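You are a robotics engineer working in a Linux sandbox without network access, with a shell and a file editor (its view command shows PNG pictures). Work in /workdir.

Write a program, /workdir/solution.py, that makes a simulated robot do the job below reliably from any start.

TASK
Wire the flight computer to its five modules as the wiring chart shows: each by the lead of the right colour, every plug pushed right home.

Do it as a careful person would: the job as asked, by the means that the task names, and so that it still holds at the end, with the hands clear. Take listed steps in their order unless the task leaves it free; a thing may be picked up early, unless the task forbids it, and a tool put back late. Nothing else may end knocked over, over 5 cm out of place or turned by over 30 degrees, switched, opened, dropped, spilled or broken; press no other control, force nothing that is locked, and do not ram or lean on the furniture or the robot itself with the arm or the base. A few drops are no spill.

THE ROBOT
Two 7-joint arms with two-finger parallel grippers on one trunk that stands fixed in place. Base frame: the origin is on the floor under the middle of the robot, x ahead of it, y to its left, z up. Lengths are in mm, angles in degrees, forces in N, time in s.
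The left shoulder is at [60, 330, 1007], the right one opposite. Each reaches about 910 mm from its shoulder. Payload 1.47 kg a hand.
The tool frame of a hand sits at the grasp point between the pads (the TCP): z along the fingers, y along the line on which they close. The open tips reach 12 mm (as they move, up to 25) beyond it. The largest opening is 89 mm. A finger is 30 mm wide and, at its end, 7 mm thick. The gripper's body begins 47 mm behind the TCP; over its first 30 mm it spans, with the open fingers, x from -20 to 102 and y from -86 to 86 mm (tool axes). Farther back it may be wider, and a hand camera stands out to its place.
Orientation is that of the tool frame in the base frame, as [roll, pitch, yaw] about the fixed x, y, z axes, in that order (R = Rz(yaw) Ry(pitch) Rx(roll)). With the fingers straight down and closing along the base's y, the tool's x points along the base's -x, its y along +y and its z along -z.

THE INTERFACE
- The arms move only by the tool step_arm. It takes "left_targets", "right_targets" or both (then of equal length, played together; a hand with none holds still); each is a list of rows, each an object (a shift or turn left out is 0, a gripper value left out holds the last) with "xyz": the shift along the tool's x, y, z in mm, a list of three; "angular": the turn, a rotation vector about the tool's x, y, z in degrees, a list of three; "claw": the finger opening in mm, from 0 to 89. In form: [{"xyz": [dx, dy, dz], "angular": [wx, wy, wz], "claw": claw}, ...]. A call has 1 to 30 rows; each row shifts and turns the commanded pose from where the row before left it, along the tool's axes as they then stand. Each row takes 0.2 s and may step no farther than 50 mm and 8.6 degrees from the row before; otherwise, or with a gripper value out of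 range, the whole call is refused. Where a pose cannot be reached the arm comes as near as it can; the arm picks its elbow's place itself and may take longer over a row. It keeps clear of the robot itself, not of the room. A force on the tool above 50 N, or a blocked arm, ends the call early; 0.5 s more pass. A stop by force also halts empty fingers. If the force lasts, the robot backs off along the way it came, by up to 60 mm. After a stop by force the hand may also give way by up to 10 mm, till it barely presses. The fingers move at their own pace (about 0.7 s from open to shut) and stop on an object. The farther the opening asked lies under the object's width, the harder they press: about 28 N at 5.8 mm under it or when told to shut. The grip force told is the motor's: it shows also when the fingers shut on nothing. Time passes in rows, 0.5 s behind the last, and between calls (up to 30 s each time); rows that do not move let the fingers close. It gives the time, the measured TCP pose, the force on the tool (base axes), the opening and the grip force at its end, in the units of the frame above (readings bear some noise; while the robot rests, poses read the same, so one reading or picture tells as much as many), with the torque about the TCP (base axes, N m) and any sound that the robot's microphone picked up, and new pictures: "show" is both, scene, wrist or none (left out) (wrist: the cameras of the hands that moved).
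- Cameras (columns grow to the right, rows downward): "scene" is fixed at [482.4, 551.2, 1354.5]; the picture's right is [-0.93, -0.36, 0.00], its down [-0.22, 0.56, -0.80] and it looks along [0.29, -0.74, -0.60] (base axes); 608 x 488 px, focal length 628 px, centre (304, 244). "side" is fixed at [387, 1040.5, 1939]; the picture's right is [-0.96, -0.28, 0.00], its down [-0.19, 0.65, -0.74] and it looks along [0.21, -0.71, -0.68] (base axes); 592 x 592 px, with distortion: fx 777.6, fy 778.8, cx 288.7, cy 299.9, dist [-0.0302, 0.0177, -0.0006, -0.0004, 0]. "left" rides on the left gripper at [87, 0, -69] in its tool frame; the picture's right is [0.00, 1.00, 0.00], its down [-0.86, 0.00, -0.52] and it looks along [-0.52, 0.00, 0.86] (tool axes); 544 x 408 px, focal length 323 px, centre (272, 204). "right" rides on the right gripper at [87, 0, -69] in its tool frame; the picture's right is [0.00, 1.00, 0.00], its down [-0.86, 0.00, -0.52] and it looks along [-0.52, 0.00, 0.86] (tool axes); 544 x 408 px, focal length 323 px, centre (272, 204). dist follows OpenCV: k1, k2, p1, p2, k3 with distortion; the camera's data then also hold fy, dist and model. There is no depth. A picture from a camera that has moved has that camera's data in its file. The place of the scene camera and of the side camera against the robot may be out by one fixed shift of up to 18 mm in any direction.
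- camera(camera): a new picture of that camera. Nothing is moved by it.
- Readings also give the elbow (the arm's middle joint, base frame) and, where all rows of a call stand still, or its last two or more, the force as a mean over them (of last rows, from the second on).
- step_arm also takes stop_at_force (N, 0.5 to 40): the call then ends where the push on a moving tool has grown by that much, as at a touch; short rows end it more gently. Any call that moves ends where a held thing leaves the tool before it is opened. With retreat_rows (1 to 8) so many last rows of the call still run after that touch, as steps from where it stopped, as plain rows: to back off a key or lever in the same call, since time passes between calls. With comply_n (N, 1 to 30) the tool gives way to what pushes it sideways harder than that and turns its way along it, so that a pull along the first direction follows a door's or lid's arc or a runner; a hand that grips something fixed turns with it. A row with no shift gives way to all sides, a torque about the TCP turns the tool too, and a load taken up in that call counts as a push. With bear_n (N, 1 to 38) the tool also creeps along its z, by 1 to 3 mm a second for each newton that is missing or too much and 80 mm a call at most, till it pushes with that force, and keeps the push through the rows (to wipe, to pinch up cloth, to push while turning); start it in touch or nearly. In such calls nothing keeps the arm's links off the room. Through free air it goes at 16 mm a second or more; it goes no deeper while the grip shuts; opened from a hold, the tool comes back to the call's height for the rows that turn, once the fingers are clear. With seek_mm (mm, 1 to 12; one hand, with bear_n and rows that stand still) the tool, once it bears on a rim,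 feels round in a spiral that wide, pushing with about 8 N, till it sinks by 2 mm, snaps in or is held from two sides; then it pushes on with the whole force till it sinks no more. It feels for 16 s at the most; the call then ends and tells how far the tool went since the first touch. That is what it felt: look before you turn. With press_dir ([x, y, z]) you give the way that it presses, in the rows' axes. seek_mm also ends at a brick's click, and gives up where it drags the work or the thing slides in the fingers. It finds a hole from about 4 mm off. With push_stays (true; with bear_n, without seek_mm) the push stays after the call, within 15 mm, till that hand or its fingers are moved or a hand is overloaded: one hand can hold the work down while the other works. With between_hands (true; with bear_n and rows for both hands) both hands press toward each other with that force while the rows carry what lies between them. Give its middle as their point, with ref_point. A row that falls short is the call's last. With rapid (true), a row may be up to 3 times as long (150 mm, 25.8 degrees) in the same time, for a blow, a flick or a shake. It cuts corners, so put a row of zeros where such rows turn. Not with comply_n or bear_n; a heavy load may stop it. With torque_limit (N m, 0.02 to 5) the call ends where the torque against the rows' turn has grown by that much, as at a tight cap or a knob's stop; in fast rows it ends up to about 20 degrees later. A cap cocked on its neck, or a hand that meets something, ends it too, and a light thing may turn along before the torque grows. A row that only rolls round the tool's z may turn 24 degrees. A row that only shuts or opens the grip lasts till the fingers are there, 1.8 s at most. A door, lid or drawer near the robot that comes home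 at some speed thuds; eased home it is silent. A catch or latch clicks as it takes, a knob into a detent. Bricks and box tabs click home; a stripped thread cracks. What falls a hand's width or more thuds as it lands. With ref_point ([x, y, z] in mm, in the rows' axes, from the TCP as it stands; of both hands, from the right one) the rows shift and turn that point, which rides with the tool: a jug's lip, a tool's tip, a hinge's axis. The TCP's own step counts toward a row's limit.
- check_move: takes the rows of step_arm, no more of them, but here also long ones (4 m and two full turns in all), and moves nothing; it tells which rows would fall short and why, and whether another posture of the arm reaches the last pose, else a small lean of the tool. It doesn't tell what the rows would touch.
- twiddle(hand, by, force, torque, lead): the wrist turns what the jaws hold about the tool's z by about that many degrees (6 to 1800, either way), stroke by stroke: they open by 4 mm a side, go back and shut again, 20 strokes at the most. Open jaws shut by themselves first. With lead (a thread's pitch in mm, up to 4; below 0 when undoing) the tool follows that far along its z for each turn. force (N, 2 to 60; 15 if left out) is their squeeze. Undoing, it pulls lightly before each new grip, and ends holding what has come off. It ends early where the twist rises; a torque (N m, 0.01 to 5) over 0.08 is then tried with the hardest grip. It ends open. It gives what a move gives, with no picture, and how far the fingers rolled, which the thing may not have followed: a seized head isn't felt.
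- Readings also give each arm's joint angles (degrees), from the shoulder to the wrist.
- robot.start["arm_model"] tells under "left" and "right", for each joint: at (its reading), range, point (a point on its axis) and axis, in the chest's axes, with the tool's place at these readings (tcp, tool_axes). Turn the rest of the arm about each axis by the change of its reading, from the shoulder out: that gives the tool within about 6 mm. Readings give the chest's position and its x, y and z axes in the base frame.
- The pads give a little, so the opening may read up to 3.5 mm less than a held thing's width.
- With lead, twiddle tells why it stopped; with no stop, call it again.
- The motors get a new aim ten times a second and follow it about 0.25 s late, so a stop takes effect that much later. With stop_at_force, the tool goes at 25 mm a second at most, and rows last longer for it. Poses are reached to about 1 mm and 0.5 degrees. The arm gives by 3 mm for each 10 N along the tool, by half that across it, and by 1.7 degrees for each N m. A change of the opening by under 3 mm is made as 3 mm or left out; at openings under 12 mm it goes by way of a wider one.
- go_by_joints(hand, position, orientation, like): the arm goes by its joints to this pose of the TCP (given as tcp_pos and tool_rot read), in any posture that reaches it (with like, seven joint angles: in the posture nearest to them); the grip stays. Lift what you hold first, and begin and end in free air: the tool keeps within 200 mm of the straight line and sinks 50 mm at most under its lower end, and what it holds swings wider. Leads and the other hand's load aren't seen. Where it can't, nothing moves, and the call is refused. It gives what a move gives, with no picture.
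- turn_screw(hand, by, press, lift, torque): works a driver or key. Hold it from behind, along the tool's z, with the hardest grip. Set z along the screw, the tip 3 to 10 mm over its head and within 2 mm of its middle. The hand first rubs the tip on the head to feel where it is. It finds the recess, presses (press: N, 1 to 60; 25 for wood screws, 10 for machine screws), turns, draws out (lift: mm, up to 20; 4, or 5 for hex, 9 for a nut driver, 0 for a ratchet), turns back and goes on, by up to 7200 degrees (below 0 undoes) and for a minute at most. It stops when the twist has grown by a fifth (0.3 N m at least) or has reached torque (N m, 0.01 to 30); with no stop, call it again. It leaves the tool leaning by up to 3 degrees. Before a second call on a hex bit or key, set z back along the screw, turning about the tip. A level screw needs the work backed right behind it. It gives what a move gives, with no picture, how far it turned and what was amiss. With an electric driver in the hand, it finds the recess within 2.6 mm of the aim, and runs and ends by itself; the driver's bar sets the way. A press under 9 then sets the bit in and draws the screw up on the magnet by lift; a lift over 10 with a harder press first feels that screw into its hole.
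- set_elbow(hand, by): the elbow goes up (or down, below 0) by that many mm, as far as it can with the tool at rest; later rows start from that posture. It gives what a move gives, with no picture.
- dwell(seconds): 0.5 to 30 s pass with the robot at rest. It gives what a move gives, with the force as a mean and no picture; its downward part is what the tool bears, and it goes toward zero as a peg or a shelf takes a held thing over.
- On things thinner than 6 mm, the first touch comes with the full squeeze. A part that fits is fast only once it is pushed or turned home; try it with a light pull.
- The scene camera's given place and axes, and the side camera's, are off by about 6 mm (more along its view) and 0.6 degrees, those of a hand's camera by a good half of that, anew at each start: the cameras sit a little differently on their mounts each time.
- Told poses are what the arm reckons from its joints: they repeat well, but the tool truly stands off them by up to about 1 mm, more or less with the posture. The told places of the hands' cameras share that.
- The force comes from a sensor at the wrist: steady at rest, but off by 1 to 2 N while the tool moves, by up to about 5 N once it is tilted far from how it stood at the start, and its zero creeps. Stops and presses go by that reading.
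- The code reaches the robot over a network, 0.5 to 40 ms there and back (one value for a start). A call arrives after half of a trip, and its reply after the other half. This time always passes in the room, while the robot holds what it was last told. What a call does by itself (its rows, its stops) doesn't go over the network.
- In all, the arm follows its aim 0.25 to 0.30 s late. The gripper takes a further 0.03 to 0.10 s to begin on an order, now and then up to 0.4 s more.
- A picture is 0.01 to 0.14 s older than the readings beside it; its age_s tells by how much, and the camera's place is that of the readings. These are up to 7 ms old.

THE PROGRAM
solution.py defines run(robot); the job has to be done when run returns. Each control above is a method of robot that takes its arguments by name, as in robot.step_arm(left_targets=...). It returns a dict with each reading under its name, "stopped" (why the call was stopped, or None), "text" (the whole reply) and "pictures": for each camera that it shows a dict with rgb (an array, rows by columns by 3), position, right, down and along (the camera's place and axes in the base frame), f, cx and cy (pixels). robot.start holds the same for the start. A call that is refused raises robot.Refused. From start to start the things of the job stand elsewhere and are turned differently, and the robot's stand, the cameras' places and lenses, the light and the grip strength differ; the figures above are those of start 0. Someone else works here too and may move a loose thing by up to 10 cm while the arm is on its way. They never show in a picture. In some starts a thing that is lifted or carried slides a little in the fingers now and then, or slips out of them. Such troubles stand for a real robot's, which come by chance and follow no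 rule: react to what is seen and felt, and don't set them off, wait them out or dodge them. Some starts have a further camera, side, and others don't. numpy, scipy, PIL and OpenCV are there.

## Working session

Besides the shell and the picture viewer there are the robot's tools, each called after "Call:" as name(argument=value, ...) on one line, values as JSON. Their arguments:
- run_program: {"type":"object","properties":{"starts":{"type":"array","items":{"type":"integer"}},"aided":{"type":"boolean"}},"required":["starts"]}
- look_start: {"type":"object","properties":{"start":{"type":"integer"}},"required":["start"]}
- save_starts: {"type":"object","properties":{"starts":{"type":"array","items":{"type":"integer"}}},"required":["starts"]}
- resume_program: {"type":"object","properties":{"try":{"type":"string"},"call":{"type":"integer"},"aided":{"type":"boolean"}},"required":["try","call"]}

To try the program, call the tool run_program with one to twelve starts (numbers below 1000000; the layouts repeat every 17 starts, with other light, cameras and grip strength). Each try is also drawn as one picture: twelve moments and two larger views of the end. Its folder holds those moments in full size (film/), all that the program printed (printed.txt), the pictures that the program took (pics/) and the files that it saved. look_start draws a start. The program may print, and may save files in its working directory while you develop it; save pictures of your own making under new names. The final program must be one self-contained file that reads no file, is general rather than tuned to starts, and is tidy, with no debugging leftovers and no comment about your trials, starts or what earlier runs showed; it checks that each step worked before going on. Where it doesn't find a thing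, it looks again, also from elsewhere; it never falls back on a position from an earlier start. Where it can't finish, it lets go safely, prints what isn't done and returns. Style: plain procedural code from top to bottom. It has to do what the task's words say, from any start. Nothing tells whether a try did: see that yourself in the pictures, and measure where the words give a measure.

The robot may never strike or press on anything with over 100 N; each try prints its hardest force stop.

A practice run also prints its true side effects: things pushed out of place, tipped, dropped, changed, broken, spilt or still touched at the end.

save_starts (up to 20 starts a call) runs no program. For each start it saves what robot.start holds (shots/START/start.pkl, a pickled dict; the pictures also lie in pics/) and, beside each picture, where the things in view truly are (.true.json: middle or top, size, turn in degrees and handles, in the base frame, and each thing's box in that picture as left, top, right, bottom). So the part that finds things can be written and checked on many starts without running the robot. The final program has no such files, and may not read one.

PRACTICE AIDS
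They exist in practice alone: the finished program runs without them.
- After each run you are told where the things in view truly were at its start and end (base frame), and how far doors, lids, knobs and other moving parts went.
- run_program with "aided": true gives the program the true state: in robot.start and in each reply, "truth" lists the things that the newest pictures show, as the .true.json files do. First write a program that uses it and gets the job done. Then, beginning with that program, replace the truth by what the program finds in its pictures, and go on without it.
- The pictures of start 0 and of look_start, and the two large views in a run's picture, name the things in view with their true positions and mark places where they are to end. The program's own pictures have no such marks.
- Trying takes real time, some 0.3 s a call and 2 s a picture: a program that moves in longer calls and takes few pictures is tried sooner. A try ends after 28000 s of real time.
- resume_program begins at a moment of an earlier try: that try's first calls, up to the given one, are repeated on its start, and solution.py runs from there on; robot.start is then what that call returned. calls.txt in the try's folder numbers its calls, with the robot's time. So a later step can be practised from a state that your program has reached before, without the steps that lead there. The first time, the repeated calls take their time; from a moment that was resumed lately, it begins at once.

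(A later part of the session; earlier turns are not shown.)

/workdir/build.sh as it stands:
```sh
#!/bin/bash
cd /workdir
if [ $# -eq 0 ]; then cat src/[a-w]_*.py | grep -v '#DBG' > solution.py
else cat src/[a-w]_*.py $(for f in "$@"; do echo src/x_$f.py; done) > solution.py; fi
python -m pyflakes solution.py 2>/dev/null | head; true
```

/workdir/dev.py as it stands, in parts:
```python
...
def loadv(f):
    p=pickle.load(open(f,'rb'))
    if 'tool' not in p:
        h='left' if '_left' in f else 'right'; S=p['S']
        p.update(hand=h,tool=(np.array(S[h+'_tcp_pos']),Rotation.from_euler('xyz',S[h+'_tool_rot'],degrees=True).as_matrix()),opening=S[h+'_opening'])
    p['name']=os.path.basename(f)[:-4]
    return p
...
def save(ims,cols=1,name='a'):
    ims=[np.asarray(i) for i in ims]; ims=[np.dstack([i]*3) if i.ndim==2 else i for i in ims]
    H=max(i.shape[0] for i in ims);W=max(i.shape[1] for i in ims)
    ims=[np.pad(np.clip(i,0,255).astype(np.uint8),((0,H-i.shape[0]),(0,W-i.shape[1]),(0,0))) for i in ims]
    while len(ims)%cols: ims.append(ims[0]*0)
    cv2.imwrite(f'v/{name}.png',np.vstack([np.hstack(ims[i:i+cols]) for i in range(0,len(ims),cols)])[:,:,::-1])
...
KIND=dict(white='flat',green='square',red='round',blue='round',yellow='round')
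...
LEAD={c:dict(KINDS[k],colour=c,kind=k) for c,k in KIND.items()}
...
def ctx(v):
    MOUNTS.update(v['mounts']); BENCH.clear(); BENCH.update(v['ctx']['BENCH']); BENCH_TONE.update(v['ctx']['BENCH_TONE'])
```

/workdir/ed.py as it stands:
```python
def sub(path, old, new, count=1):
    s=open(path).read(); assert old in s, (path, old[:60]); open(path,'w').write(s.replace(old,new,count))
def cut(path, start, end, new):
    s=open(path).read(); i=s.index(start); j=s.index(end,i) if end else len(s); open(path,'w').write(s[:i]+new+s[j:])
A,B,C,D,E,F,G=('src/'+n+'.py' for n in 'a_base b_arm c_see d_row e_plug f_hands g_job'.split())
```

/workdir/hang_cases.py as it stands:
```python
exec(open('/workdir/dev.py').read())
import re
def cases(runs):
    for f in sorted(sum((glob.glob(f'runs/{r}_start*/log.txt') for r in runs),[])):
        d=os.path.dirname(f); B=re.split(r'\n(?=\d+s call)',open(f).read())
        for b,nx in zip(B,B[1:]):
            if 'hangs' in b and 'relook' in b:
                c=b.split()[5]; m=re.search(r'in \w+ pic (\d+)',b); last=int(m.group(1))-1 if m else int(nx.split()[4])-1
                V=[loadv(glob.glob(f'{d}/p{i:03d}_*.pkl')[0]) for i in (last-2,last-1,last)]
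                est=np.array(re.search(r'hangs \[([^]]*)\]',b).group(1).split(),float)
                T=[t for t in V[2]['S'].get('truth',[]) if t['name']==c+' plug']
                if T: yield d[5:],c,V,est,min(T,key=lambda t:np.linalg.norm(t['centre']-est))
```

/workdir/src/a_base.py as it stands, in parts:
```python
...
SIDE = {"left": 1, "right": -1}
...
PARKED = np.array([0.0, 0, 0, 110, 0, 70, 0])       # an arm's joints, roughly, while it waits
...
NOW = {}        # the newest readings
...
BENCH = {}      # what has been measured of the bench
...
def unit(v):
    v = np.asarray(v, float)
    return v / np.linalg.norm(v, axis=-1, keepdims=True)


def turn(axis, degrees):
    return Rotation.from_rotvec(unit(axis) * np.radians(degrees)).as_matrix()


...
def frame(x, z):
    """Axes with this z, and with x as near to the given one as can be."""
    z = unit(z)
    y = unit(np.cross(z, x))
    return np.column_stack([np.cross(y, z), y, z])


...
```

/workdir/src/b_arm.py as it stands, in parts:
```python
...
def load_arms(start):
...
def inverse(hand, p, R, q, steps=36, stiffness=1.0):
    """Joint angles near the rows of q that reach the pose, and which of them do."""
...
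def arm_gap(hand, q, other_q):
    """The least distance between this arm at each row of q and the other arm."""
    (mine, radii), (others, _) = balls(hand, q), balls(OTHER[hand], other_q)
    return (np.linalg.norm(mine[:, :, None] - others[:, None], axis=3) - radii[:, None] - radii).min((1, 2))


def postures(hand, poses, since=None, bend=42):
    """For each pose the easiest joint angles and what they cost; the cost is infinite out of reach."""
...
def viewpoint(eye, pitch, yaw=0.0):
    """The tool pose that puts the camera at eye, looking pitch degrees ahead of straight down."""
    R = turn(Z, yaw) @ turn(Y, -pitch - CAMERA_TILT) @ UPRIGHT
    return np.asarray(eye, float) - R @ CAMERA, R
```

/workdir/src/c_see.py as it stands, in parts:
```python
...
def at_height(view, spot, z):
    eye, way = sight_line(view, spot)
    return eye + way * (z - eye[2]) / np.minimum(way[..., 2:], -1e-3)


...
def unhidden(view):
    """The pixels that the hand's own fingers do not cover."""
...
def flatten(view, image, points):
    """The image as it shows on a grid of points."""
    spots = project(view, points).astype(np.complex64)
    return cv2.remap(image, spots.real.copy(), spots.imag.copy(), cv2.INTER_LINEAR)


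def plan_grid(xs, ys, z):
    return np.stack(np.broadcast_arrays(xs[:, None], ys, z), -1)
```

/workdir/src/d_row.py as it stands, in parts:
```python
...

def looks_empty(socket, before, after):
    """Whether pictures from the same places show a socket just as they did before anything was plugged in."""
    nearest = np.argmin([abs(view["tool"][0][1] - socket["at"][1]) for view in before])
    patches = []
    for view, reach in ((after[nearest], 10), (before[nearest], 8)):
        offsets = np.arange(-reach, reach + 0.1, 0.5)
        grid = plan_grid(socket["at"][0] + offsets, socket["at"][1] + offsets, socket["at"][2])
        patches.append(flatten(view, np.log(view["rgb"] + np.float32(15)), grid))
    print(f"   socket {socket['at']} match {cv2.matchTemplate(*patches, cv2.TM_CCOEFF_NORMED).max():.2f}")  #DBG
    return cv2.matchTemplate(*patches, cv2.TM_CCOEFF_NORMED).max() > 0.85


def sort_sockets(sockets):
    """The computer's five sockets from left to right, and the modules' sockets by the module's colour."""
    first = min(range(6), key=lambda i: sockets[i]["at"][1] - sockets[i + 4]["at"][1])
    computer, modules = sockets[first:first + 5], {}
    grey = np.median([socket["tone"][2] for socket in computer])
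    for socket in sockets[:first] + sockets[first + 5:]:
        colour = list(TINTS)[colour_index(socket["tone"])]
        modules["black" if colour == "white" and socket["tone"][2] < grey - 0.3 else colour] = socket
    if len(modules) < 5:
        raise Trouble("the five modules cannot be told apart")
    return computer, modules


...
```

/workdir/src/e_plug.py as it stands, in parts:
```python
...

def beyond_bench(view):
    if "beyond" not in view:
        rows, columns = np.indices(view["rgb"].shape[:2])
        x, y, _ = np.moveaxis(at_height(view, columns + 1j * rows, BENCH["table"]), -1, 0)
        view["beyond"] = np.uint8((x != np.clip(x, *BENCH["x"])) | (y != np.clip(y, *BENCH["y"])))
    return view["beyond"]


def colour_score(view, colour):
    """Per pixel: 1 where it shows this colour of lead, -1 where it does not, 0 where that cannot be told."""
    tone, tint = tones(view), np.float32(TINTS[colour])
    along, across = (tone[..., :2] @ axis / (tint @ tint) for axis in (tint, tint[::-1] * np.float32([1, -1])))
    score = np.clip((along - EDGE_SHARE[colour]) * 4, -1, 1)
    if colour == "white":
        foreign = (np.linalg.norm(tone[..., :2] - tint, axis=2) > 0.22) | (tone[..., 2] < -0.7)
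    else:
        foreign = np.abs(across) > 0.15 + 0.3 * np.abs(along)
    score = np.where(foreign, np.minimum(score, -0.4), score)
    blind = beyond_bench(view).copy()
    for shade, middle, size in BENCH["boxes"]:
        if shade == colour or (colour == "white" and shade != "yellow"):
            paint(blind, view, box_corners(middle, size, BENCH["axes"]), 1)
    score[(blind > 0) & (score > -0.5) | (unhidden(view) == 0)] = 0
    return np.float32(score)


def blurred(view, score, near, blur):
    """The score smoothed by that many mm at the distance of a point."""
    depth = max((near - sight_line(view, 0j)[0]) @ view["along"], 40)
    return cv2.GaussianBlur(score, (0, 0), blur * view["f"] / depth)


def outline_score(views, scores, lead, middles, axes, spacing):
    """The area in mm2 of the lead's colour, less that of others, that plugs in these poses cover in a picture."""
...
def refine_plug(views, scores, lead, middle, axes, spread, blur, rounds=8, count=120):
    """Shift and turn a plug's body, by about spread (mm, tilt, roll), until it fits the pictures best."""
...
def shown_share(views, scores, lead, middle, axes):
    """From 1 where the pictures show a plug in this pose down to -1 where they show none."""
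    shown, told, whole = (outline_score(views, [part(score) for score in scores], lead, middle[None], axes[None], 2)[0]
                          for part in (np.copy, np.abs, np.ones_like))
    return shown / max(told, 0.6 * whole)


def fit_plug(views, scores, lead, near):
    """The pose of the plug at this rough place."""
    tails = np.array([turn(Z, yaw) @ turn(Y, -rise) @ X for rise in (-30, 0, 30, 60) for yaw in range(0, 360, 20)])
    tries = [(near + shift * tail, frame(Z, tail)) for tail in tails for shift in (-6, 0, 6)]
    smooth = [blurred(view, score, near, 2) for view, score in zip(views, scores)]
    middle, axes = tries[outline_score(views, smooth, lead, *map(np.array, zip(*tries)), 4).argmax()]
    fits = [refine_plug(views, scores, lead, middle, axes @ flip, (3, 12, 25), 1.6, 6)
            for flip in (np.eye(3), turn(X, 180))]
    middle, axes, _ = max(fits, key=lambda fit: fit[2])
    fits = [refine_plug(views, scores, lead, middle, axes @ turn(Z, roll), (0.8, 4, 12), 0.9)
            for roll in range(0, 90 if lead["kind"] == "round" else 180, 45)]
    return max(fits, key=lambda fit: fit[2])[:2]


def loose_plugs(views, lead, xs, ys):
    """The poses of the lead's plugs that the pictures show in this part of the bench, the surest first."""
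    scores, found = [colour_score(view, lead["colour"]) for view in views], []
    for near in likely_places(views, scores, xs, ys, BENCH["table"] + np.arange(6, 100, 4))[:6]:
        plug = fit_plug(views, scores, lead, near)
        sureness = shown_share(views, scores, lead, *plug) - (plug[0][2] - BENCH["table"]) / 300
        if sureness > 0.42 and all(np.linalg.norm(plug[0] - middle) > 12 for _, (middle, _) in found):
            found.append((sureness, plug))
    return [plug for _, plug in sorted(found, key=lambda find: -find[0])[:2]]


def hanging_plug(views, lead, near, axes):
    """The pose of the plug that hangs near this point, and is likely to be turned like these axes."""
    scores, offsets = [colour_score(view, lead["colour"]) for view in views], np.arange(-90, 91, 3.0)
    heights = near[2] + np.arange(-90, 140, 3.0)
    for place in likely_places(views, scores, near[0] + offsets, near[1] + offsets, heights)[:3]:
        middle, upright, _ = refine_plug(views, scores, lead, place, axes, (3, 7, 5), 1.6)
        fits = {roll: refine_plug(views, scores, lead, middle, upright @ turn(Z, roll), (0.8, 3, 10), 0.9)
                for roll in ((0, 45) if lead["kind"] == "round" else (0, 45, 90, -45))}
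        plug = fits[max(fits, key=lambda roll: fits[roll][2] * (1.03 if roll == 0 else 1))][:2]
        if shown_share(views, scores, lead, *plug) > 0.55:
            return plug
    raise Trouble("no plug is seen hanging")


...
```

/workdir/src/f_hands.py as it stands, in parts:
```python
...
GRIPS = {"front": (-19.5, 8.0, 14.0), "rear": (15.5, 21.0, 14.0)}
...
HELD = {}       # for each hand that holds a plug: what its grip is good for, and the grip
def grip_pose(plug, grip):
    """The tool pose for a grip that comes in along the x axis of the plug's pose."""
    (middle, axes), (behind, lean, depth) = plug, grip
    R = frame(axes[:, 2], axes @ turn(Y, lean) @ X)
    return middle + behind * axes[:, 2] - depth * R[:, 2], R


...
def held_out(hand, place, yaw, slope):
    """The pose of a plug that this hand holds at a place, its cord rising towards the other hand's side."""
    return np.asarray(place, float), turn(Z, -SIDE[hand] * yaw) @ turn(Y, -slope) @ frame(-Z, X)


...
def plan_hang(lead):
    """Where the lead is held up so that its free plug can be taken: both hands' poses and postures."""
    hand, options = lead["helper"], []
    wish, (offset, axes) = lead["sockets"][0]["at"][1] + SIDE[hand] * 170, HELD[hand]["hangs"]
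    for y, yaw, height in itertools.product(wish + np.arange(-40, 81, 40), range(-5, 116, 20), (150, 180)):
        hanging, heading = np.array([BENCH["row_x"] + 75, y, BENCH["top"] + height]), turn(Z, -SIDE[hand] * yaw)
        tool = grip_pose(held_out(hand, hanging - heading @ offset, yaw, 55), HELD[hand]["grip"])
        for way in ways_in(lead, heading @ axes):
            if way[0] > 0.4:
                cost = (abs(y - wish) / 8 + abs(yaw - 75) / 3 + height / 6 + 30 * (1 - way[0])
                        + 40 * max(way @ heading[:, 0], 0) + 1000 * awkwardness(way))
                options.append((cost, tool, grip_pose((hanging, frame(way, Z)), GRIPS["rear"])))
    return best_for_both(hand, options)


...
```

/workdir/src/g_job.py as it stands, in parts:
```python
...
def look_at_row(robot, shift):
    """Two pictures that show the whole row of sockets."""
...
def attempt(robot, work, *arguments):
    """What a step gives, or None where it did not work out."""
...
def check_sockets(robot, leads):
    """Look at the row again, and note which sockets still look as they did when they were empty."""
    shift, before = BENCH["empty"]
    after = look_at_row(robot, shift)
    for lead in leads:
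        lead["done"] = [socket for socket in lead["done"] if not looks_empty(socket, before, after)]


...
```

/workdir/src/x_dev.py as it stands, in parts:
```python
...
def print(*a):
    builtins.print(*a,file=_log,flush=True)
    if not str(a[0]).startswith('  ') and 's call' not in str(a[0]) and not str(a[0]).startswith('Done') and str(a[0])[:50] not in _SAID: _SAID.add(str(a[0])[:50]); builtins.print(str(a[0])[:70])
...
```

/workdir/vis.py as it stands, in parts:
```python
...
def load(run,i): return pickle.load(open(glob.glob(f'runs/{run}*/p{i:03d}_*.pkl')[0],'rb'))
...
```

```bash
cd /workdir && cat > t38.py <<'P'
exec(open('dev.py').read())
def L(s,i): return loadv(glob.glob(f'runs/023_start{s}/p{i:03d}_*.pkl')[0])
V=[L(14,18),L(14,19)]; ctx(V[0]); print([(t['centre'],t['tilt']) for v in V for t in v['S']['truth'] if t['name']=='blue plug'])
ims=[]
for v in V: ims+= [v['rgb'],colour_score(v,'blue')*127+127]
save(ims,2)
P
python t38.py
```

```text
[([681.0, -173.0, 975.0], 43), ([622.0, -204.0, 1229.0], 35), ([681.0, -173.0, 975.0], 43), ([622.0, -203.0, 1229.0], 35)]
```

View /workdir/v/a.png

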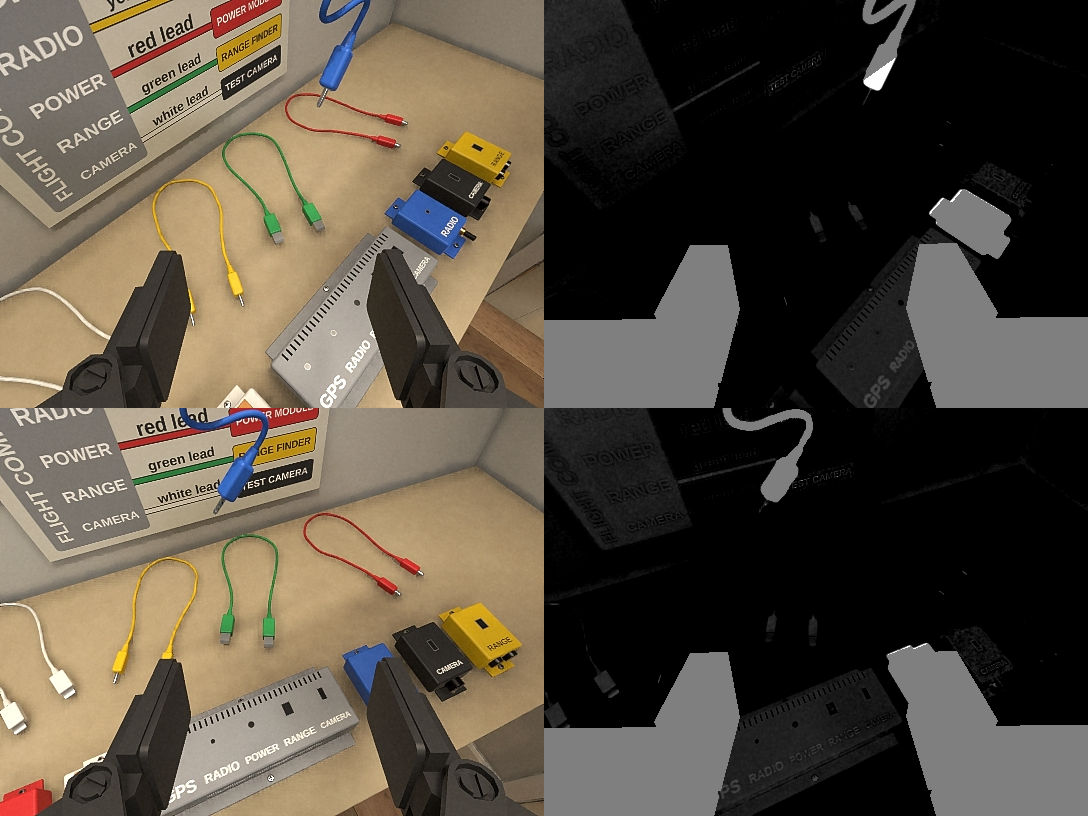

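```bash
cd /workdir && python - <<'P'
from ed import *
cut(E,'def beyond_bench','def colour_score','''def on_bench_plane(view):
    """Per pixel: the x and y at which its sight line meets the plane of the bench top."""
    if "plane" not in view:
        rows, columns = np.indices(view["rgb"].shape[:2])
        view["plane"] = np.moveaxis(at_height(view, columns + 1j * rows, BENCH["table"]), -1, 0)[:2]
    return view["plane"]


''')
sub(E,'''    blind = beyond_bench(view).copy()
''','''    x, y = on_bench_plane(view)
    blind = np.uint8(np.where(x > BENCH["x"][1], colour == "white", (x < BENCH["x"][0]) | (y != np.clip(y, *BENCH["y"]))))
''')
cut(E,'def fit_plug','def loose_plugs','''def rough_fit(views, scores, lead, near, turns):
    """Of plugs near this place that are turned in these ways, the one that fits the pictures best."""
    tries = [(near + shift * axes[:, 2], axes) for axes in turns for shift in (-6, 0, 6)]
    smooth = [blurred(view, score, near, 2) for view, score in zip(views, scores)]
    return tries[outline_score(views, smooth, lead, *map(np.array, zip(*tries)), 4).argmax()]


def fit_plug(views, scores, lead, near):
    """The pose of the plug that lies at this rough place."""
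    tails = [turn(Z, yaw) @ turn(Y, -rise) @ X for rise in (-30, 0, 30, 60) for yaw in range(0, 360, 20)]
    middle, axes = rough_fit(views, scores, lead, near, [frame(Z, tail) for tail in tails])
    fits = [refine_plug(views, scores, lead, middle, axes @ flip, (3, 12, 25), 1.6, 6)
            for flip in (np.eye(3), turn(X, 180))]
    middle, axes, _ = max(fits, key=lambda fit: fit[2])
    fits = [refine_plug(views, scores, lead, middle, axes @ turn(Z, roll), (0.8, 4, 12), 0.9)
            for roll in range(0, 90 if lead["kind"] == "round" else 180, 45)]
    return max(fits, key=lambda fit: fit[2])[:2]


''')
sub(E,'''        middle, upright, _ = refine_plug(views, scores, lead, place, axes, (3, 7, 5), 1.6)
''','''        middle, upright, _ = refine_plug(views, scores, lead, *rough_fit(views, scores, lead, place, tilts), (3, 6, 5), 1.6)
''')
sub(E,'''    heights = near[2] + np.arange(-90, 140, 3.0)
''','''    heights = near[2] + np.arange(-90, 140, 3.0)
    tilts = [turn(turn(Z, yaw) @ X, tilt) @ axes for tilt in (0, 20, 40) for yaw in range(0, 360, 30)]
''')
P
python t37.py | tail -n +15 | sed 's/   socket \[[^]]*\] match//' | awk '/^ [01-]/{printf "%s",$0; next} {print}'
cat > t39.py <<'P'
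exec(open('/workdir/hang_cases.py').read())
from multiprocessing import Pool
CS=[c for c in cases(['023'])]
CS=[c for i,c in enumerate(CS) if c[4]['tilt']<15 or i%4==0]
def one(i):
    d,c,V,est,t=CS[i]; ctx(V[0]); lead=LEAD[c]
    tip={'red':10}.get(c,lead['tip']); way=unit(V[2]['tool'][1][:,2]*(1,1,0)); A=frame(np.cross(way,Z),Z)
    m,A=hanging_plug(V[:2],lead,est+(5,5,-8),A); sc=[colour_score(v,c) for v in V]; sh=shown_share(V[:2],sc[:2],lead,m,A); m,A,_=refine_plug(V+V[2:],sc+sc[2:],lead,m,A,(1,3,15),.9)
    e=m-(np.array(t['centre'],float)+A[:,2]*(tip+13.5-(tip+38)/2))
    return c,t['tilt'],e@way,e[2],np.degrees(A[:,2]@way),(e-(13.5+tip)*A[:,2])@way,np.degrees(np.arccos(A[2,2]))-t['tilt'],sh
with Pool(2) as p: R=p.map(one,range(len(CS)))
for name,sel in (('white',lambda c:c=='white'),('green',lambda c:c=='green'),('round',lambda c:KIND[c]=='round')):
    M=np.array([r[2:6] for r in R if sel(r[0]) and r[1]<=3]); print('    ',name,len(M),'way,z,tilt,tip',M.mean(0),M.std(0),np.abs(M[:,3]).max().round(1))
print('     tilted',[(r[1],round(r[6])) for r in R if r[1]>3], min(r[7] for r in R))
P
python t39.py
```

```text
   kinked 0.8
   choice right front [-18.5 -12.   20.5] at [ 801.3 -374.2  745.8] width 12 cost -26 way [-0.06, -0.02, -1.0] q [ -6.  59.   3.  62.  -1.  51. -17.]
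   both #28 cost 67 right [ 605.9 -226.  1231.9] [ -3.  -7.  -1. 101.  52.  63. -75.] other [ 648.5 -142.3  940.2] [ 41.  42.   1. 102.  12. -33.  -8.]
[ 683.5 -175.   977.8] [ 659.2 -149.8  919.6] [0.03, -0.63, 0.77] [([681.0, -173.0, 975.0], 43), ([622.0, -204.0, 1229.0], 35)] [np.float64(0.21), np.float64(0.26), np.float64(0.39), np.float64(0.08)]
[  56.4  -34.3 -255.7]
   both #43 cost 202 right [ 581.5 -160.9 1172.6] [  5. -12.   1. 116.  55.  49. -77.] other [ 648.2 -116.8  940.2] [ 63.  59. -18.  55. -57.  72. 108.]
 ahead [0.33, 0.47, 0.82] way [0.84, 0.54, -0.0]
       [ True] [ 514.5 -119.9  997.2] [ 75.  29. -15.  94. -66.  68. 116.] [54.]
       [False] [ 588.7 -236.6  997.2] [ 65.  86. -31.  -1. -29. 106.  91.] [78.]
   both #32 cost 63 right [ 634.8 -111.8 1229. ] [  4.  11.   0.  80.  53.  74. -79.] other [645.7 -20.5 938.7] [ 48.  35.  -7. 115.  38. -41. -16.]
[668.5 -23.9 945.8] [658.3 -23.9 918.2] [0.37, -0.18, 0.91] [([641.0, -85.0, 1232.0], 37), ([667.0, -24.0, 947.0], 27)] [np.float64(0.11), 0, np.float64(0.29), 0]
[  65.4   -9.9 -286.6]
   both #27 cost 126 right [ 596.7  -94.7 1200.6] [ 14.  -7.   1. 108.  50.  44. -66.] other [649.4 -33.4 938.7] [ 59.  56. -17.  60. -55.  82. 113.]
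 ahead [0.33, 0.47, 0.82] way [0.68, 0.73, -0.0]
       [ True] [520.6 -69.5 995.8] [ 71.  31. -13.  90. -61.  79. 118.] [74.]
       [False] [ 621.4 -164.2  995.8] [ 61.  84. -26.   3. -33. 113.  96.] [105.]
19
 0.99 0.30 0.23 0.87 0.94 0.92 0.20 0.89 0.52 0.972
 0.98 0.30 0.34 0.24 0.87 1.00 0.02 0.27 0.14 0.998
 0.97 0.31 -0.03 -0.04 0.09 0.77 0.35 0.20 0.69 0.991
 -0.06 0.37 0.28 0.21 0.31 1.00 0.21 0.31 0.37 0.99     white 5 way,z,tilt,tip [ 0.   1.7  2.4 -0.9] [0.9 1.6 1.6 0.3] 1.3
     green 3 way,z,tilt,tip [ 0.3  1.7  1.  -0.2] [0.5 0.4 0.7 0.8] 1.3
     round 7 way,z,tilt,tip [0.7 1.3 1.1 0.2] [0.5 0.9 0.5 0.4] 1.0
     tilted [(13, 0), (11, 0), (5, -1), (9, -2), (4, -3), (9, -3), (10, 3), (4, -3), (29, -3), (21, -2), (19, -2)] 0.8580282607832794
```

```bash
cd /workdir && cat > t40.py <<'P'
exec(open('dev.py').read())
st=pickle.load(open('shots/0/start.pkl','rb')); load_arms(st); NOW.update(st)
def L(s,i): return loadv(glob.glob(f'runs/023_start{s}/p{i:03d}_*.pkl')[0])
for s,i in ((14,17),(8,70)):
  v=L(s,i); ctx(v); NOW.update(v['S']); hand='right'; print(BENCH['row_y'])
  for y in (-150,-70,10):
    print(' y',y)
    for yaw in range(-25,156,20):
        hanging, heading = np.array([BENCH["row_x"] + 75, y, BENCH["top"] + 150]), turn(Z, -SIDE[hand] * yaw)
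        tool = grip_pose(held_out(hand, hanging - heading @ (65,0,-290), yaw, 55), (-19.5,0,20)); hq,e=postures(hand,[tool],PARKED); out=f'   yaw {yaw} helper {e[0]:.0f}'
        for ang in (0,180,-90):
            way=turn(Z,ang)@heading[:,0]
            if way[0]>0.2:
                axes=frame(way,Z); q,e=postures('left',[grip_pose((hanging,axes),GRIPS['rear'])],PARKED); a=np.degrees(np.arctan2(way[1],way[0]))
                r=[inverse('left',*viewpoint(hanging+axes@(-155,side*75,185),35,a-side*12),q[0],14) for side in (1,-1)]
                out+=f" | {ang}: az {a:.0f} e {e[0]:.0f} gap {arm_gap('left',q,hq)[0]:.0f} views {[(int(k[0]),int(qq[0,3]),int(arm_gap('left',qq,hq)[0])) for qq,k in r]}"
        print(out)
  break
P
python t40.py
```

```text
(np.float64(-439.1506950930803), np.float64(95.16415351928435))
 y -150
   yaw -25 helper 18 | 0: az -25 e 23 gap 133 views [(1, 133, 74), (1, 89, 74)]
   yaw -5 helper 16 | 0: az -5 e 29 gap 94 views [(1, 119, 74), (1, 82, 74)]
   yaw 15 helper 20 | 0: az 15 e 31 gap 106 views [(1, 108, 74), (0, 27, 70)] | -90: az -75 e 27 gap 159 views [(1, 77, 215), (1, 119, 129)]
   yaw 35 helper 14 | 0: az 35 e inf gap 172 views [(0, 38, 112), (0, 38, 138)] | -90: az -55 e 24 gap 159 views [(1, 82, 215), (1, 133, 129)]
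   yaw 55 helper 13 | 0: az 55 e inf gap 171 views [(0, 3, 109), (0, 3, 148)] | -90: az -35 e 17 gap 159 views [(1, 125, 215), (1, 112, 129)]
   yaw 75 helper 18 | 0: az 75 e inf gap 167 views [(0, 46, 125), (0, 46, 147)] | -90: az -15 e 34 gap 159 views [(1, 128, 215), (1, 56, 129)]
   yaw 95 helper inf | -90: az 5 e 29 gap 154 views [(1, 116, 212), (1, 59, 16)]
   yaw 115 helper inf | 180: az -65 e 30 gap 112 views [(1, 36, 225), (1, 127, 195)] | -90: az 25 e 33 gap 61 views [(1, 96, 125), (0, 7, 48)]
   yaw 135 helper inf | 180: az -45 e 18 gap 64 views [(1, 106, 180), (1, 128, 123)] | -90: az 45 e inf gap 117 views [(0, 6, 40), (0, 6, 77)]
   yaw 155 helper inf | 180: az -25 e 23 gap 23 views [(1, 133, 130), (1, 89, 50)] | -90: az 65 e inf gap 38 views [(0, 46, 13), (0, 45, 50)]
 y -70
   yaw -25 helper 19 | 0: az -25 e 18 gap 133 views [(1, 140, 74), (1, 114, 74)]
   yaw -5 helper 16 | 0: az -5 e 29 gap 133 views [(1, 135, 74), (1, 61, 74)]
   yaw 15 helper 20 | 0: az 15 e 26 gap 94 views [(1, 123, 74), (1, 63, 56)] | -90: az -75 e 25 gap 159 views [(1, 81, 215), (1, 127, 129)]
   yaw 35 helper 18 | 0: az 35 e 30 gap 105 views [(1, 99, 74), (0, 8, 98)] | -90: az -55 e 22 gap 159 views [(1, 86, 215), (1, 142, 129)]
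   yaw 55 helper 13 | 0: az 55 e inf gap 157 views [(0, 11, 125), (0, 11, 135)] | -90: az -35 e 17 gap 159 views [(1, 128, 215), (1, 130, 129)]
   yaw 75 helper 15 | 0: az 75 e inf gap 139 views [(0, 27, 116), (0, 45, 114)] | -90: az -15 e 24 gap 159 views [(1, 143, 215), (1, 92, 129)]
   yaw 95 helper inf | -90: az 5 e 28 gap 159 views [(1, 128, 215), (1, 86, 74)]
   yaw 115 helper inf | 180: az -65 e 28 gap 123 views [(1, 98, 235), (1, 129, 206)] | -90: az 25 e 28 gap 73 views [(1, 113, 136), (0, 23, 32)]
   yaw 135 helper inf | 180: az -45 e 18 gap 79 views [(1, 109, 193), (1, 141, 134)] | -90: az 45 e 254 gap 5 views [(1, 83, 53), (0, 42, 41)]
   yaw 155 helper inf | 180: az -25 e 18 gap 41 views [(1, 140, 146), (1, 114, 57)] | -90: az 65 e inf gap 19 views [(0, 48, 0), (0, 32, 12)]
 y 10
   yaw -25 helper 22 | 0: az -25 e 17 gap 114 views [(1, 142, 74), (1, 133, 74)]
   yaw -5 helper 19 | 0: az -5 e 25 gap 133 views [(1, 149, 74), (1, 94, 74)]
   yaw 15 helper 15 | 0: az 15 e 26 gap 86 views [(1, 134, 74), (1, 88, 57)] | -90: az -75 e 23 gap 159 views [(1, 81, 215), (1, 132, 129)]
   yaw 35 helper 21 | 0: az 35 e 26 gap 94 views [(1, 115, 74), (0, 3, 78)] | -90: az -55 e 22 gap 159 views [(1, 84, 215), (1, 146, 129)]
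   yaw 55 helper 14 | 0: az 55 e 33 gap 106 views [(1, 82, 74), (0, -1, 118)] | -90: az -35 e 17 gap 159 views [(1, 127, 215), (1, 146, 129)]
   yaw 75 helper 15 | 0: az 75 e inf gap 128 views [(0, 27, 93), (0, 31, 106)] | -90: az -15 e 20 gap 159 views [(1, 151, 215), (1, 115, 129)]
   yaw 95 helper inf | -90: az 5 e 28 gap 159 views [(1, 137, 215), (1, 104, 118)]
   yaw 115 helper inf | 180: az -65 e 25 gap 132 views [(1, 99, 243), (1, 137, 212)] | -90: az 25 e 25 gap 80 views [(1, 127, 142), (1, 66, 25)]
   yaw 135 helper inf | 180: az -45 e 20 gap 93 views [(1, 108, 206), (1, 152, 141)] | -90: az 45 e 29 gap 18 views [(1, 100, 71), (0, 16, -11)]
   yaw 155 helper inf | 180: az -25 e 17 gap 59 views [(1, 142, 163), (1, 133, 62)] | -90: az 65 e inf gap -4 views [(0, 53, -12), (0, 39, -8)]
```

```bash
cd /workdir && python - <<'P'
from ed import *
sub(F,'range(-5, 116, 20), (150, 180)','range(-25, 96, 20), (150, 180)')
sub(F,'if way[0] > 0.4:','if way[0] > 0.4 and SIDE[hand] * way[1] > -0.2:')
cut(D,'def looks_empty','def sort_sockets','''def looks_empty(socket, before, after):
    """Whether two pictures from the same place show a socket just as it was before anything was plugged in."""
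    offsets = np.arange(-10, 10.1, 0.5)
    grid = plan_grid(socket["at"][0] + offsets, socket["at"][1] + offsets, socket["at"][2])
    old, new = (flatten(view, np.log(view["rgb"] + np.float32(15)), grid) for view in (before, after))
    match = cv2.matchTemplate(new, old[4:-4, 4:-4], cv2.TM_CCOEFF_NORMED).max()
    print(f"   socket {socket['at']} seen {flatten(before, unhidden(before), grid).all()} match {match:.2f}")  #DBG
    return flatten(before, unhidden(before), grid).all() and match > 0.82


''')
sub(G,'''    after = look_at_row(robot, shift)
    for lead in leads:
        lead["done"] = [socket for socket in lead["done"] if not looks_empty(socket, before, after)]
''','''    pairs = list(zip(before, look_at_row(robot, shift)))
    for lead in leads:
        lead["done"] = [socket for socket in lead["done"] if not any(looks_empty(socket, *pair) for pair in pairs)]
''')
P
./build.sh dev; python t37.py 2>&1 | sed -n '17,32p' | cut -c1-200
```

```text
   both #18 cost 67 right [ 605.9 -226.  1231.9] [ -3.  -7.  -1. 101.  52.  63. -75.] other [ 648.5 -142.3  940.2] [ 41.  42.   1. 102.  12. -33.  -8.]
[ 683.5 -175.   977.8] [ 659.2 -149.8  919.6] [0.03, -0.63, 0.77] [([681.0, -173.0, 975.0], 43), ([622.0, -204.0, 1229.0], 35)] [np.float64(0.21), np.float64(0.26), np.float64(0.39), np.float64(0.08)]
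[  56.4  -34.3 -255.7]
   both #21 cost 203 right [ 568.8 -171.3 1202.6] [ 12. -21.   1. 123.  38.  30. -47.] other [ 646.5 -152.7  970.2] [ 58.  45.  -9.  74. -76.  55. 110.]
 ahead [0.47, 0.33, 0.82] way [0.98, 0.22, -0.0]
       [ True] [ 519.8 -109.8 1027.2] [ 63.  13.  -7. 110. -84.  49. 114.] [54.]
       [False] [ 549.6 -244.9 1027.2] [ 71.  71. -26.  21. -40.  87.  89.] [37.]
   both #20 cost 63 right [ 634.8 -111.8 1229. ] [  4.  11.   0.  80.  53.  74. -79.] other [645.7 -20.5 938.7] [ 48.  35.  -7. 115.  38. -41. -16.]
[668.5 -23.9 945.8] [658.3 -23.9 918.2] [0.37, -0.18, 0.91] [([641.0, -85.0, 1232.0], 37), ([667.0, -24.0, 947.0], 27)] [np.float64(0.11), 0, np.float64(0.29), 0]
[  65.4   -9.9 -286.6]
   both #19 cost 130 right [ 565.6  -38.5 1230.6] [ 27. -12.   5. 112. -28.  29.  36.] other [645.4 -25.5 968.7] [  34.   25.    9.  105. -101.   47.  124.]
 ahead [0.55, 0.15, 0.82] way [0.99, 0.12, -0.0]
       [ True] [ 523.6   29.7 1025.8] [  32.   -7.    7.  133. -103.   31.  122.] [74.]
       [ True] [ 539.9 -107.6 1025.8] [ 47.  26.  17.  93. -79.  74. 114.] [57.]
19
Traceback (most recent call last):
```

Call:
run_program(starts=[5,14,8,3,10,13], aided=true)

```text
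start 5: the program ran to its end; ended at 4668 s after 3484 calls; force stops 0; side effects: none; picture: runs/025_start5/film.png
truly, at the start (base frame, mm): white lead middle [813.0, 65.0, 743.0]; white plug middle [715.0, 120.0, 745.0], turned -104.0 degrees; white plug middle [702.0, 66.0, 746.0], turned -106.0 degrees; yellow lead middle [809.0, 18.0, 744.0]; yellow plug middle [695.0, 24.0, 746.0], turned -81.0 degrees; yellow plug middle [706.0, -31.0, 746.0], turned -79.0 degrees; green lead middle [801.0, -134.0, 744.0]; green plug middle [702.0, -79.0, 746.0], turned -106.0 degrees; green plug middle [688.0, -133.0, 746.0], turned -103.0 degrees; blue lead middle [820.0, -208.0, 744.0]; blue plug middle [709.0, -233.0, 746.0], turned -65.0 degrees; blue plug middle [733.0, -280.0, 746.0], turned -64.0 degrees; red lead middle [799.0, -446.0, 743.0]; red plug middle [718.0, -369.0, 746.0], turned -119.0 degrees; red plug middle [691.0, -418.0, 746.0], turned -119.0 degrees; red tape gun middle [464.0, 349.0, 769.0], turned 2.0 degrees
truly, at the end (base frame, mm): white lead middle [620.0, 120.0, 772.0]; white plug middle [637.0, 110.0, 747.0], turned -110.0 degrees; white plug middle [560.0, 106.0, 745.0], turned -85.0 degrees; yellow lead middle [555.0, -149.0, 805.0]; yellow plug middle [583.0, -240.0, 781.0], turned 0.0 degrees; yellow plug middle [583.0, -44.0, 781.0], turned -91.0 degrees; green lead middle [620.0, -258.0, 836.0]; green plug middle [583.0, -126.0, 781.0], turned 179.0 degrees; green plug middle [583.0, -390.0, 782.0], turned 0.0 degrees; blue lead middle [629.0, 41.0, 795.0]; blue plug middle [583.0, 70.0, 781.0], turned -180.0 degrees; blue plug middle [583.0, -3.0, 781.0], turned -2.0 degrees; red lead middle [627.0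, 34.0, 804.0]; red plug middle [584.0, 144.0, 784.0], turned -179.0 degrees; red plug middle [583.0, -84.0, 784.0], turned -3.0 degrees; red tape gun middle [464.0, 349.0, 769.0], turned 2.0 degrees
Trouble: the plug has shifted in the right hand
Trouble: the plug did not snap in
Trouble: the right hand missed the lead
Trouble: the right hand cannot reach [597. -70. 937.]
Trouble: the right hand cannot reach [596. -69. 937.]
Trouble: the plug is no longer where it was
Trouble: no plug is seen hanging
Trouble: the lead cannot be reached
Trouble: there is no room for the fingers
Trouble: a move was stopped: stopped in row 5 (left hand): the held th
The green lead has slipped out of the left hand.
Trouble: the right hand cannot reach [ 590. -155.  909.]
Trouble: the right hand cannot reach [ 590. -153.  910.]
Trouble: the right hand cannot reach [ 589. -154.  909.]
Trouble: the right hand cannot reach [ 589. -152.  910.]
Trouble: there is no place to lay the lead down
Trouble: a move was stopped: stopped in row 6 (left hand): the held th
The white lead has slipped out of the left hand.
Not done: the white lead, with 0 of its 2 plugs home.

start 14: the program ran to its end; ended at 1417 s after 1057 calls; force stops 1, the hardest at 50 N; side effects: none; picture: runs/025_start14/film.png
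truly, at the start (base frame, mm): white lead middle [816.0, 117.0, 743.0]; white plug middle [705.0, 104.0, 745.0], turned -69.0 degrees; white plug middle [725.0, 51.0, 745.0], turned -69.0 degrees; yellow lead middle [809.0, -88.0, 743.0]; yellow plug middle [721.0, -16.0, 746.0], turned -115.0 degrees; yellow plug middle [697.0, -66.0, 746.0], turned -115.0 degrees; green lead middle [804.0, -229.0, 744.0]; green plug middle [720.0, -154.0, 746.0], turned -120.0 degrees; green plug middle [692.0, -202.0, 746.0], turned -120.0 degrees; blue lead middle [844.0, -285.0, 743.0]; blue plug middle [776.0, -228.0, 746.0], turned -87.0 degrees; blue plug middle [779.0, -284.0, 746.0], turned -88.0 degrees; red lead middle [805.0, -378.0, 743.0]; red plug middle [693.0, -386.0, 746.0], turned -72.0 degrees; red plug middle [711.0, -439.0, 746.0], turned -72.0 degrees; red tape gun middle [464.0, 299.0, 769.0], turned 2.0 degrees
truly, at the end (base frame, mm): white lead middle [524.0, -298.0, 817.0]; white plug middle [583.0, -365.0, 783.0], turned -1.0 degrees; white plug middle [583.0, -217.0, 783.0], turned 180.0 degrees; yellow lead middle [637.0, -198.0, 816.0]; yellow plug middle [583.0, -94.0, 781.0], turned 180.0 degrees; yellow plug middle [583.0, -290.0, 781.0], turned 0.0 degrees; green lead middle [624.0, -311.0, 834.0]; green plug middle [583.0, -176.0, 781.0], turned 180.0 degrees; green plug middle [583.0, -440.0, 781.0], turned 0.0 degrees; blue lead middle [606.0, 8.0, 797.0]; blue plug middle [583.0, 20.0, 781.0], turned 90.0 degrees; blue plug middle [583.0, -53.0, 781.0], turned 10.0 degrees; red lead middle [609.0, -13.0, 819.0]; red plug middle [583.0, 95.0, 783.0], turned 90.0 degrees; red plug middle [583.0, -135.0, 783.0], turned -180.0 degrees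; yellow camera box middle [385.0, 415.0, 758.0], turned -88.0 degrees

start 8: the program ran to its end; ended at 815 s after 609 calls; force stops 0; side effects: none; picture: runs/025_start8/film.png
truly, at the start (base frame, mm): white lead middle [786.0, 169.0, 743.0]; white plug middle [677.0, 145.0, 745.0], turned -63.0 degrees; white plug middle [703.0, 95.0, 745.0], turned -63.0 degrees; yellow lead middle [796.0, 38.0, 743.0]; yellow plug middle [687.0, 4.0, 746.0], turned -58.0 degrees; yellow plug middle [717.0, -43.0, 746.0], turned -59.0 degrees; green lead middle [823.0, -174.0, 744.0]; green plug middle [734.0, -106.0, 746.0], turned -115.0 degrees; green plug middle [709.0, -156.0, 747.0], turned -116.0 degrees; blue lead middle [828.0, -204.0, 744.0]; blue plug middle [697.0, -200.0, 746.0], turned -84.0 degrees; blue plug middle [749.0, -271.0, 746.0], turned -73.0 degrees; red lead middle [869.0, -351.0, 742.0]; red plug middle [787.0, -320.0, 746.0], turned -75.0 degrees; red plug middle [801.0, -374.0, 746.0], turned -75.0 degrees; red tape gun middle [464.0, 349.0, 769.0], turned 2.0 degrees
truly, at the end (base frame, mm): white lead middle [644.0, -249.0, 825.0]; white plug middle [583.0, -167.0, 784.0], turned -180.0 degrees; white plug middle [583.0, -315.0, 783.0], turned 1.0 degrees; yellow lead middle [635.0, -149.0, 816.0]; yellow plug middle [583.0, -44.0, 781.0], turned 179.0 degrees; yellow plug middle [583.0, -240.0, 781.0], turned 0.0 degrees; green lead middle [621.0, -262.0, 837.0]; green plug middle [583.0, -390.0, 781.0], turned 180.0 degrees; green plug middle [583.0, -126.0, 782.0], turned 0.0 degrees; blue lead middle [527.0, 64.0, 820.0]; blue plug middle [583.0, -3.0, 781.0], turned 1.0 degrees; blue plug middle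 [583.0, 70.0, 781.0], turned -180.0 degrees; red lead middle [621.0, 19.0, 802.0]; red plug middle [583.0, 145.0, 783.0], turned 91.0 degrees; red plug middle [583.0, -85.0, 783.0], turned 0.0 degrees; red tape gun middle [464.0, 349.0, 769.0], turned 2.0 degrees
Trouble: the plug did not snap in
The green lead has slipped out of the right hand.

start 3: the program ran to its end; ended at 4769 s after 3523 calls; force stops 0; side effects: none; picture: runs/025_start3/film.png
truly, at the start (base frame, mm): white lead middle [771.0, 180.0, 743.0]; white plug middle [660.0, 191.0, 745.0], turned -81.0 degrees; white plug middle [668.0, 136.0, 745.0], turned -81.0 degrees; yellow lead middle [804.0, -28.0, 743.0]; yellow plug middle [706.0, 31.0, 746.0], turned -107.0 degrees; yellow plug middle [690.0, -23.0, 746.0], turned -107.0 degrees; green lead middle [830.0, -140.0, 743.0]; green plug middle [740.0, -70.0, 746.0], turned -112.0 degrees; green plug middle [719.0, -122.0, 746.0], turned -112.0 degrees; blue lead middle [856.0, -216.0, 744.0]; blue plug middle [757.0, -185.0, 746.0], turned -55.0 degrees; blue plug middle [790.0, -231.0, 746.0], turned -55.0 degrees; red lead middle [781.0, -347.0, 743.0]; red plug middle [669.0, -346.0, 746.0], turned -76.0 degrees; red plug middle [683.0, -401.0, 746.0], turned -76.0 degrees; red tape gun middle [464.0, 349.0, 769.0], turned 2.0 degrees
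truly, at the end (base frame, mm): white lead middle [663.0, -9.0, 780.0]; white plug middle [628.0, 18.0, 752.0], turned -29.0 degrees; white plug middle [661.0, 28.0, 757.0], turned -98.0 degrees; yellow lead middle [562.0, -143.0, 834.0]; yellow plug middle [583.0, -240.0, 781.0], turned 180.0 degrees; yellow plug middle [583.0, -44.0, 781.0], turned -92.0 degrees; green lead middle [702.0, 22.0, 786.0]; green plug middle [594.0, 107.0, 749.0], turned 164.0 degrees; green plug middle [803.0, -34.0, 748.0], turned 137.0 degrees; blue lead middle [631.0, 17.0, 788.0]; blue plug middle [583.0, 70.0, 781.0], turned 90.0 degrees; blue plug middle [583.0, -3.0, 781.0], turned 0.0 degrees; red lead middle [570.0, 11.0, 831.0]; red plug middle [584.0, -84.0, 784.0], turned -90.0 degrees; red plug middle [584.0, 144.0, 784.0], turned -178.0 degrees; red tape gun middle [464.0, 349.0, 769.0], turned 2.0 degrees
Trouble: the plug did not snap in
Trouble: the left hand missed the lead
The red lead has slipped out of the right hand.
Trouble: there is no place to lay the lead down
Trouble: the right hand did not get to [ 645. -103.  948.]
Trouble: the plug has shifted in the right hand
Trouble: the plug is no longer where it was
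Trouble: the right hand missed the lead
Trouble: the lead cannot be reached
Trouble: the right hand did not get to the plug
Trouble: there is no room for the fingers
Trouble: no plug is seen hanging
Not done: the white lead, with 0 of its 2 plugs home.
Not done: the green lead, with 0 of its 2 plugs home.

start 10: the program ran to its end; ended at 783 s after 600 calls; force stops 0; side effects: none; picture: runs/025_start10/film.png
truly, at the start (base frame, mm): white lead middle [825.0, 158.0, 743.0]; white plug middle [713.0, 147.0, 745.0], turned -70.0 degrees; white plug middle [733.0, 94.0, 745.0], turned -70.0 degrees; yellow lead middle [780.0, 24.0, 743.0]; yellow plug middle [666.0, 20.0, 746.0], turned -74.0 degrees; yellow plug middle [682.0, -34.0, 746.0], turned -74.0 degrees; green lead middle [829.0, -169.0, 744.0]; green plug middle [733.0, -99.0, 746.0], turned -113.0 degrees; green plug middle [720.0, -158.0, 746.0], turned -113.0 degrees; blue lead middle [826.0, -255.0, 744.0]; blue plug middle [719.0, -218.0, 746.0], turned -95.0 degrees; blue plug middle [710.0, -280.0, 746.0], turned -91.0 degrees; red lead middle [860.0, -337.0, 743.0]; red plug middle [787.0, -253.0, 746.0], turned -88.0 degrees; red plug middle [789.0, -309.0, 746.0], turned -88.0 degrees; red tape gun middle [464.0, 349.0, 769.0], turned 2.0 degrees
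truly, at the end (base frame, mm): white lead middle [643.0, -250.0, 834.0]; white plug middle [583.0, -167.0, 783.0], turned 180.0 degrees; white plug middle [583.0, -315.0, 784.0], turned -2.0 degrees; yellow lead middle [638.0, -148.0, 826.0]; yellow plug middle [583.0, -44.0, 781.0], turned 180.0 degrees; yellow plug middle [583.0, -240.0, 781.0], turned -1.0 degrees; green lead middle [623.0, -262.0, 840.0]; green plug middle [583.0, -126.0, 781.0], turned 180.0 degrees; green plug middle [583.0, -390.0, 781.0], turned 0.0 degrees; blue lead middle [641.0, 59.0, 809.0]; blue plug middle [583.0, 70.0, 781.0], turned -179.0 degrees; blue plug middle [583.0, -3.0, 781.0], turned 0.0 degrees; red lead middle [628.0, 43.0, 849.0]; red plug middle [584.0, -85.0, 783.0], turned -3.0 degrees; red plug middle [583.0, 145.0, 783.0], turned 90.0 degrees; red tape gun middle [464.0, 349.0, 769.0], turned 2.0 degrees
Trouble: the plug did not snap in

start 13: the program ran to its end; ended at 2751 s after 2128 calls; force stops 0; side effects: none; picture: runs/025_start13/film.png
truly, at the start (base frame, mm): white lead middle [828.0, 138.0, 743.0]; white plug middle [699.0, 141.0, 745.0], turned -81.0 degrees; white plug middle [747.0, 94.0, 746.0], turned -87.0 degrees; yellow lead middle [814.0, 50.0, 744.0]; yellow plug middle [702.0, 42.0, 746.0], turned -73.0 degrees; yellow plug middle [716.0, -9.0, 746.0], turned -69.0 degrees; green lead middle [802.0, -210.0, 743.0]; green plug middle [729.0, -123.0, 746.0], turned -126.0 degrees; green plug middle [696.0, -169.0, 746.0], turned -125.0 degrees; blue lead middle [849.0, -292.0, 748.0]; blue plug middle [785.0, -193.0, 746.0], turned -116.0 degrees; blue plug middle [759.0, -244.0, 746.0], turned -117.0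 degrees; red lead middle [781.0, -425.0, 743.0]; red plug middle [679.0, -378.0, 746.0], turned -101.0 degrees; red plug middle [669.0, -433.0, 746.0], turned -101.0 degrees; red tape gun middle [464.0, 349.0, 769.0], turned 2.0 degrees
truly, at the end (base frame, mm): white lead middle [530.0, -247.0, 798.0]; white plug middle [583.0, -315.0, 783.0], turned 0.0 degrees; white plug middle [583.0, -167.0, 784.0], turned 179.0 degrees; yellow lead middle [638.0, -144.0, 809.0]; yellow plug middle [583.0, -44.0, 781.0], turned -180.0 degrees; yellow plug middle [583.0, -240.0, 781.0], turned -1.0 degrees; green lead middle [553.0, -253.0, 816.0]; green plug middle [583.0, -390.0, 781.0], turned 0.0 degrees; green plug middle [583.0, -126.0, 781.0], turned 180.0 degrees; blue lead middle [565.0, 100.0, 808.0]; blue plug middle [583.0, -3.0, 781.0], turned 4.0 degrees; blue plug middle [583.0, 70.0, 781.0], turned 91.0 degrees; red lead middle [491.0, 213.0, 757.0]; red plug middle [437.0, 273.0, 749.0], turned 105.0 degrees; red plug middle [554.0, 151.0, 778.0], turned 165.0 degrees; red tape gun middle [464.0, 349.0, 769.0], turned 2.0 degrees
Trouble: the plug did not snap in
Trouble: the right hand missed the lead
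Trouble: the left hand missed the lead
Trouble: the plug is no longer where it was
Trouble: the lead cannot be reached
Trouble: there is no room for the fingers
Trouble: there is no place to lay the lead down
Trouble: the lead is not in sight
Not done: the red lead, with 0 of its 2 plugs home.
```

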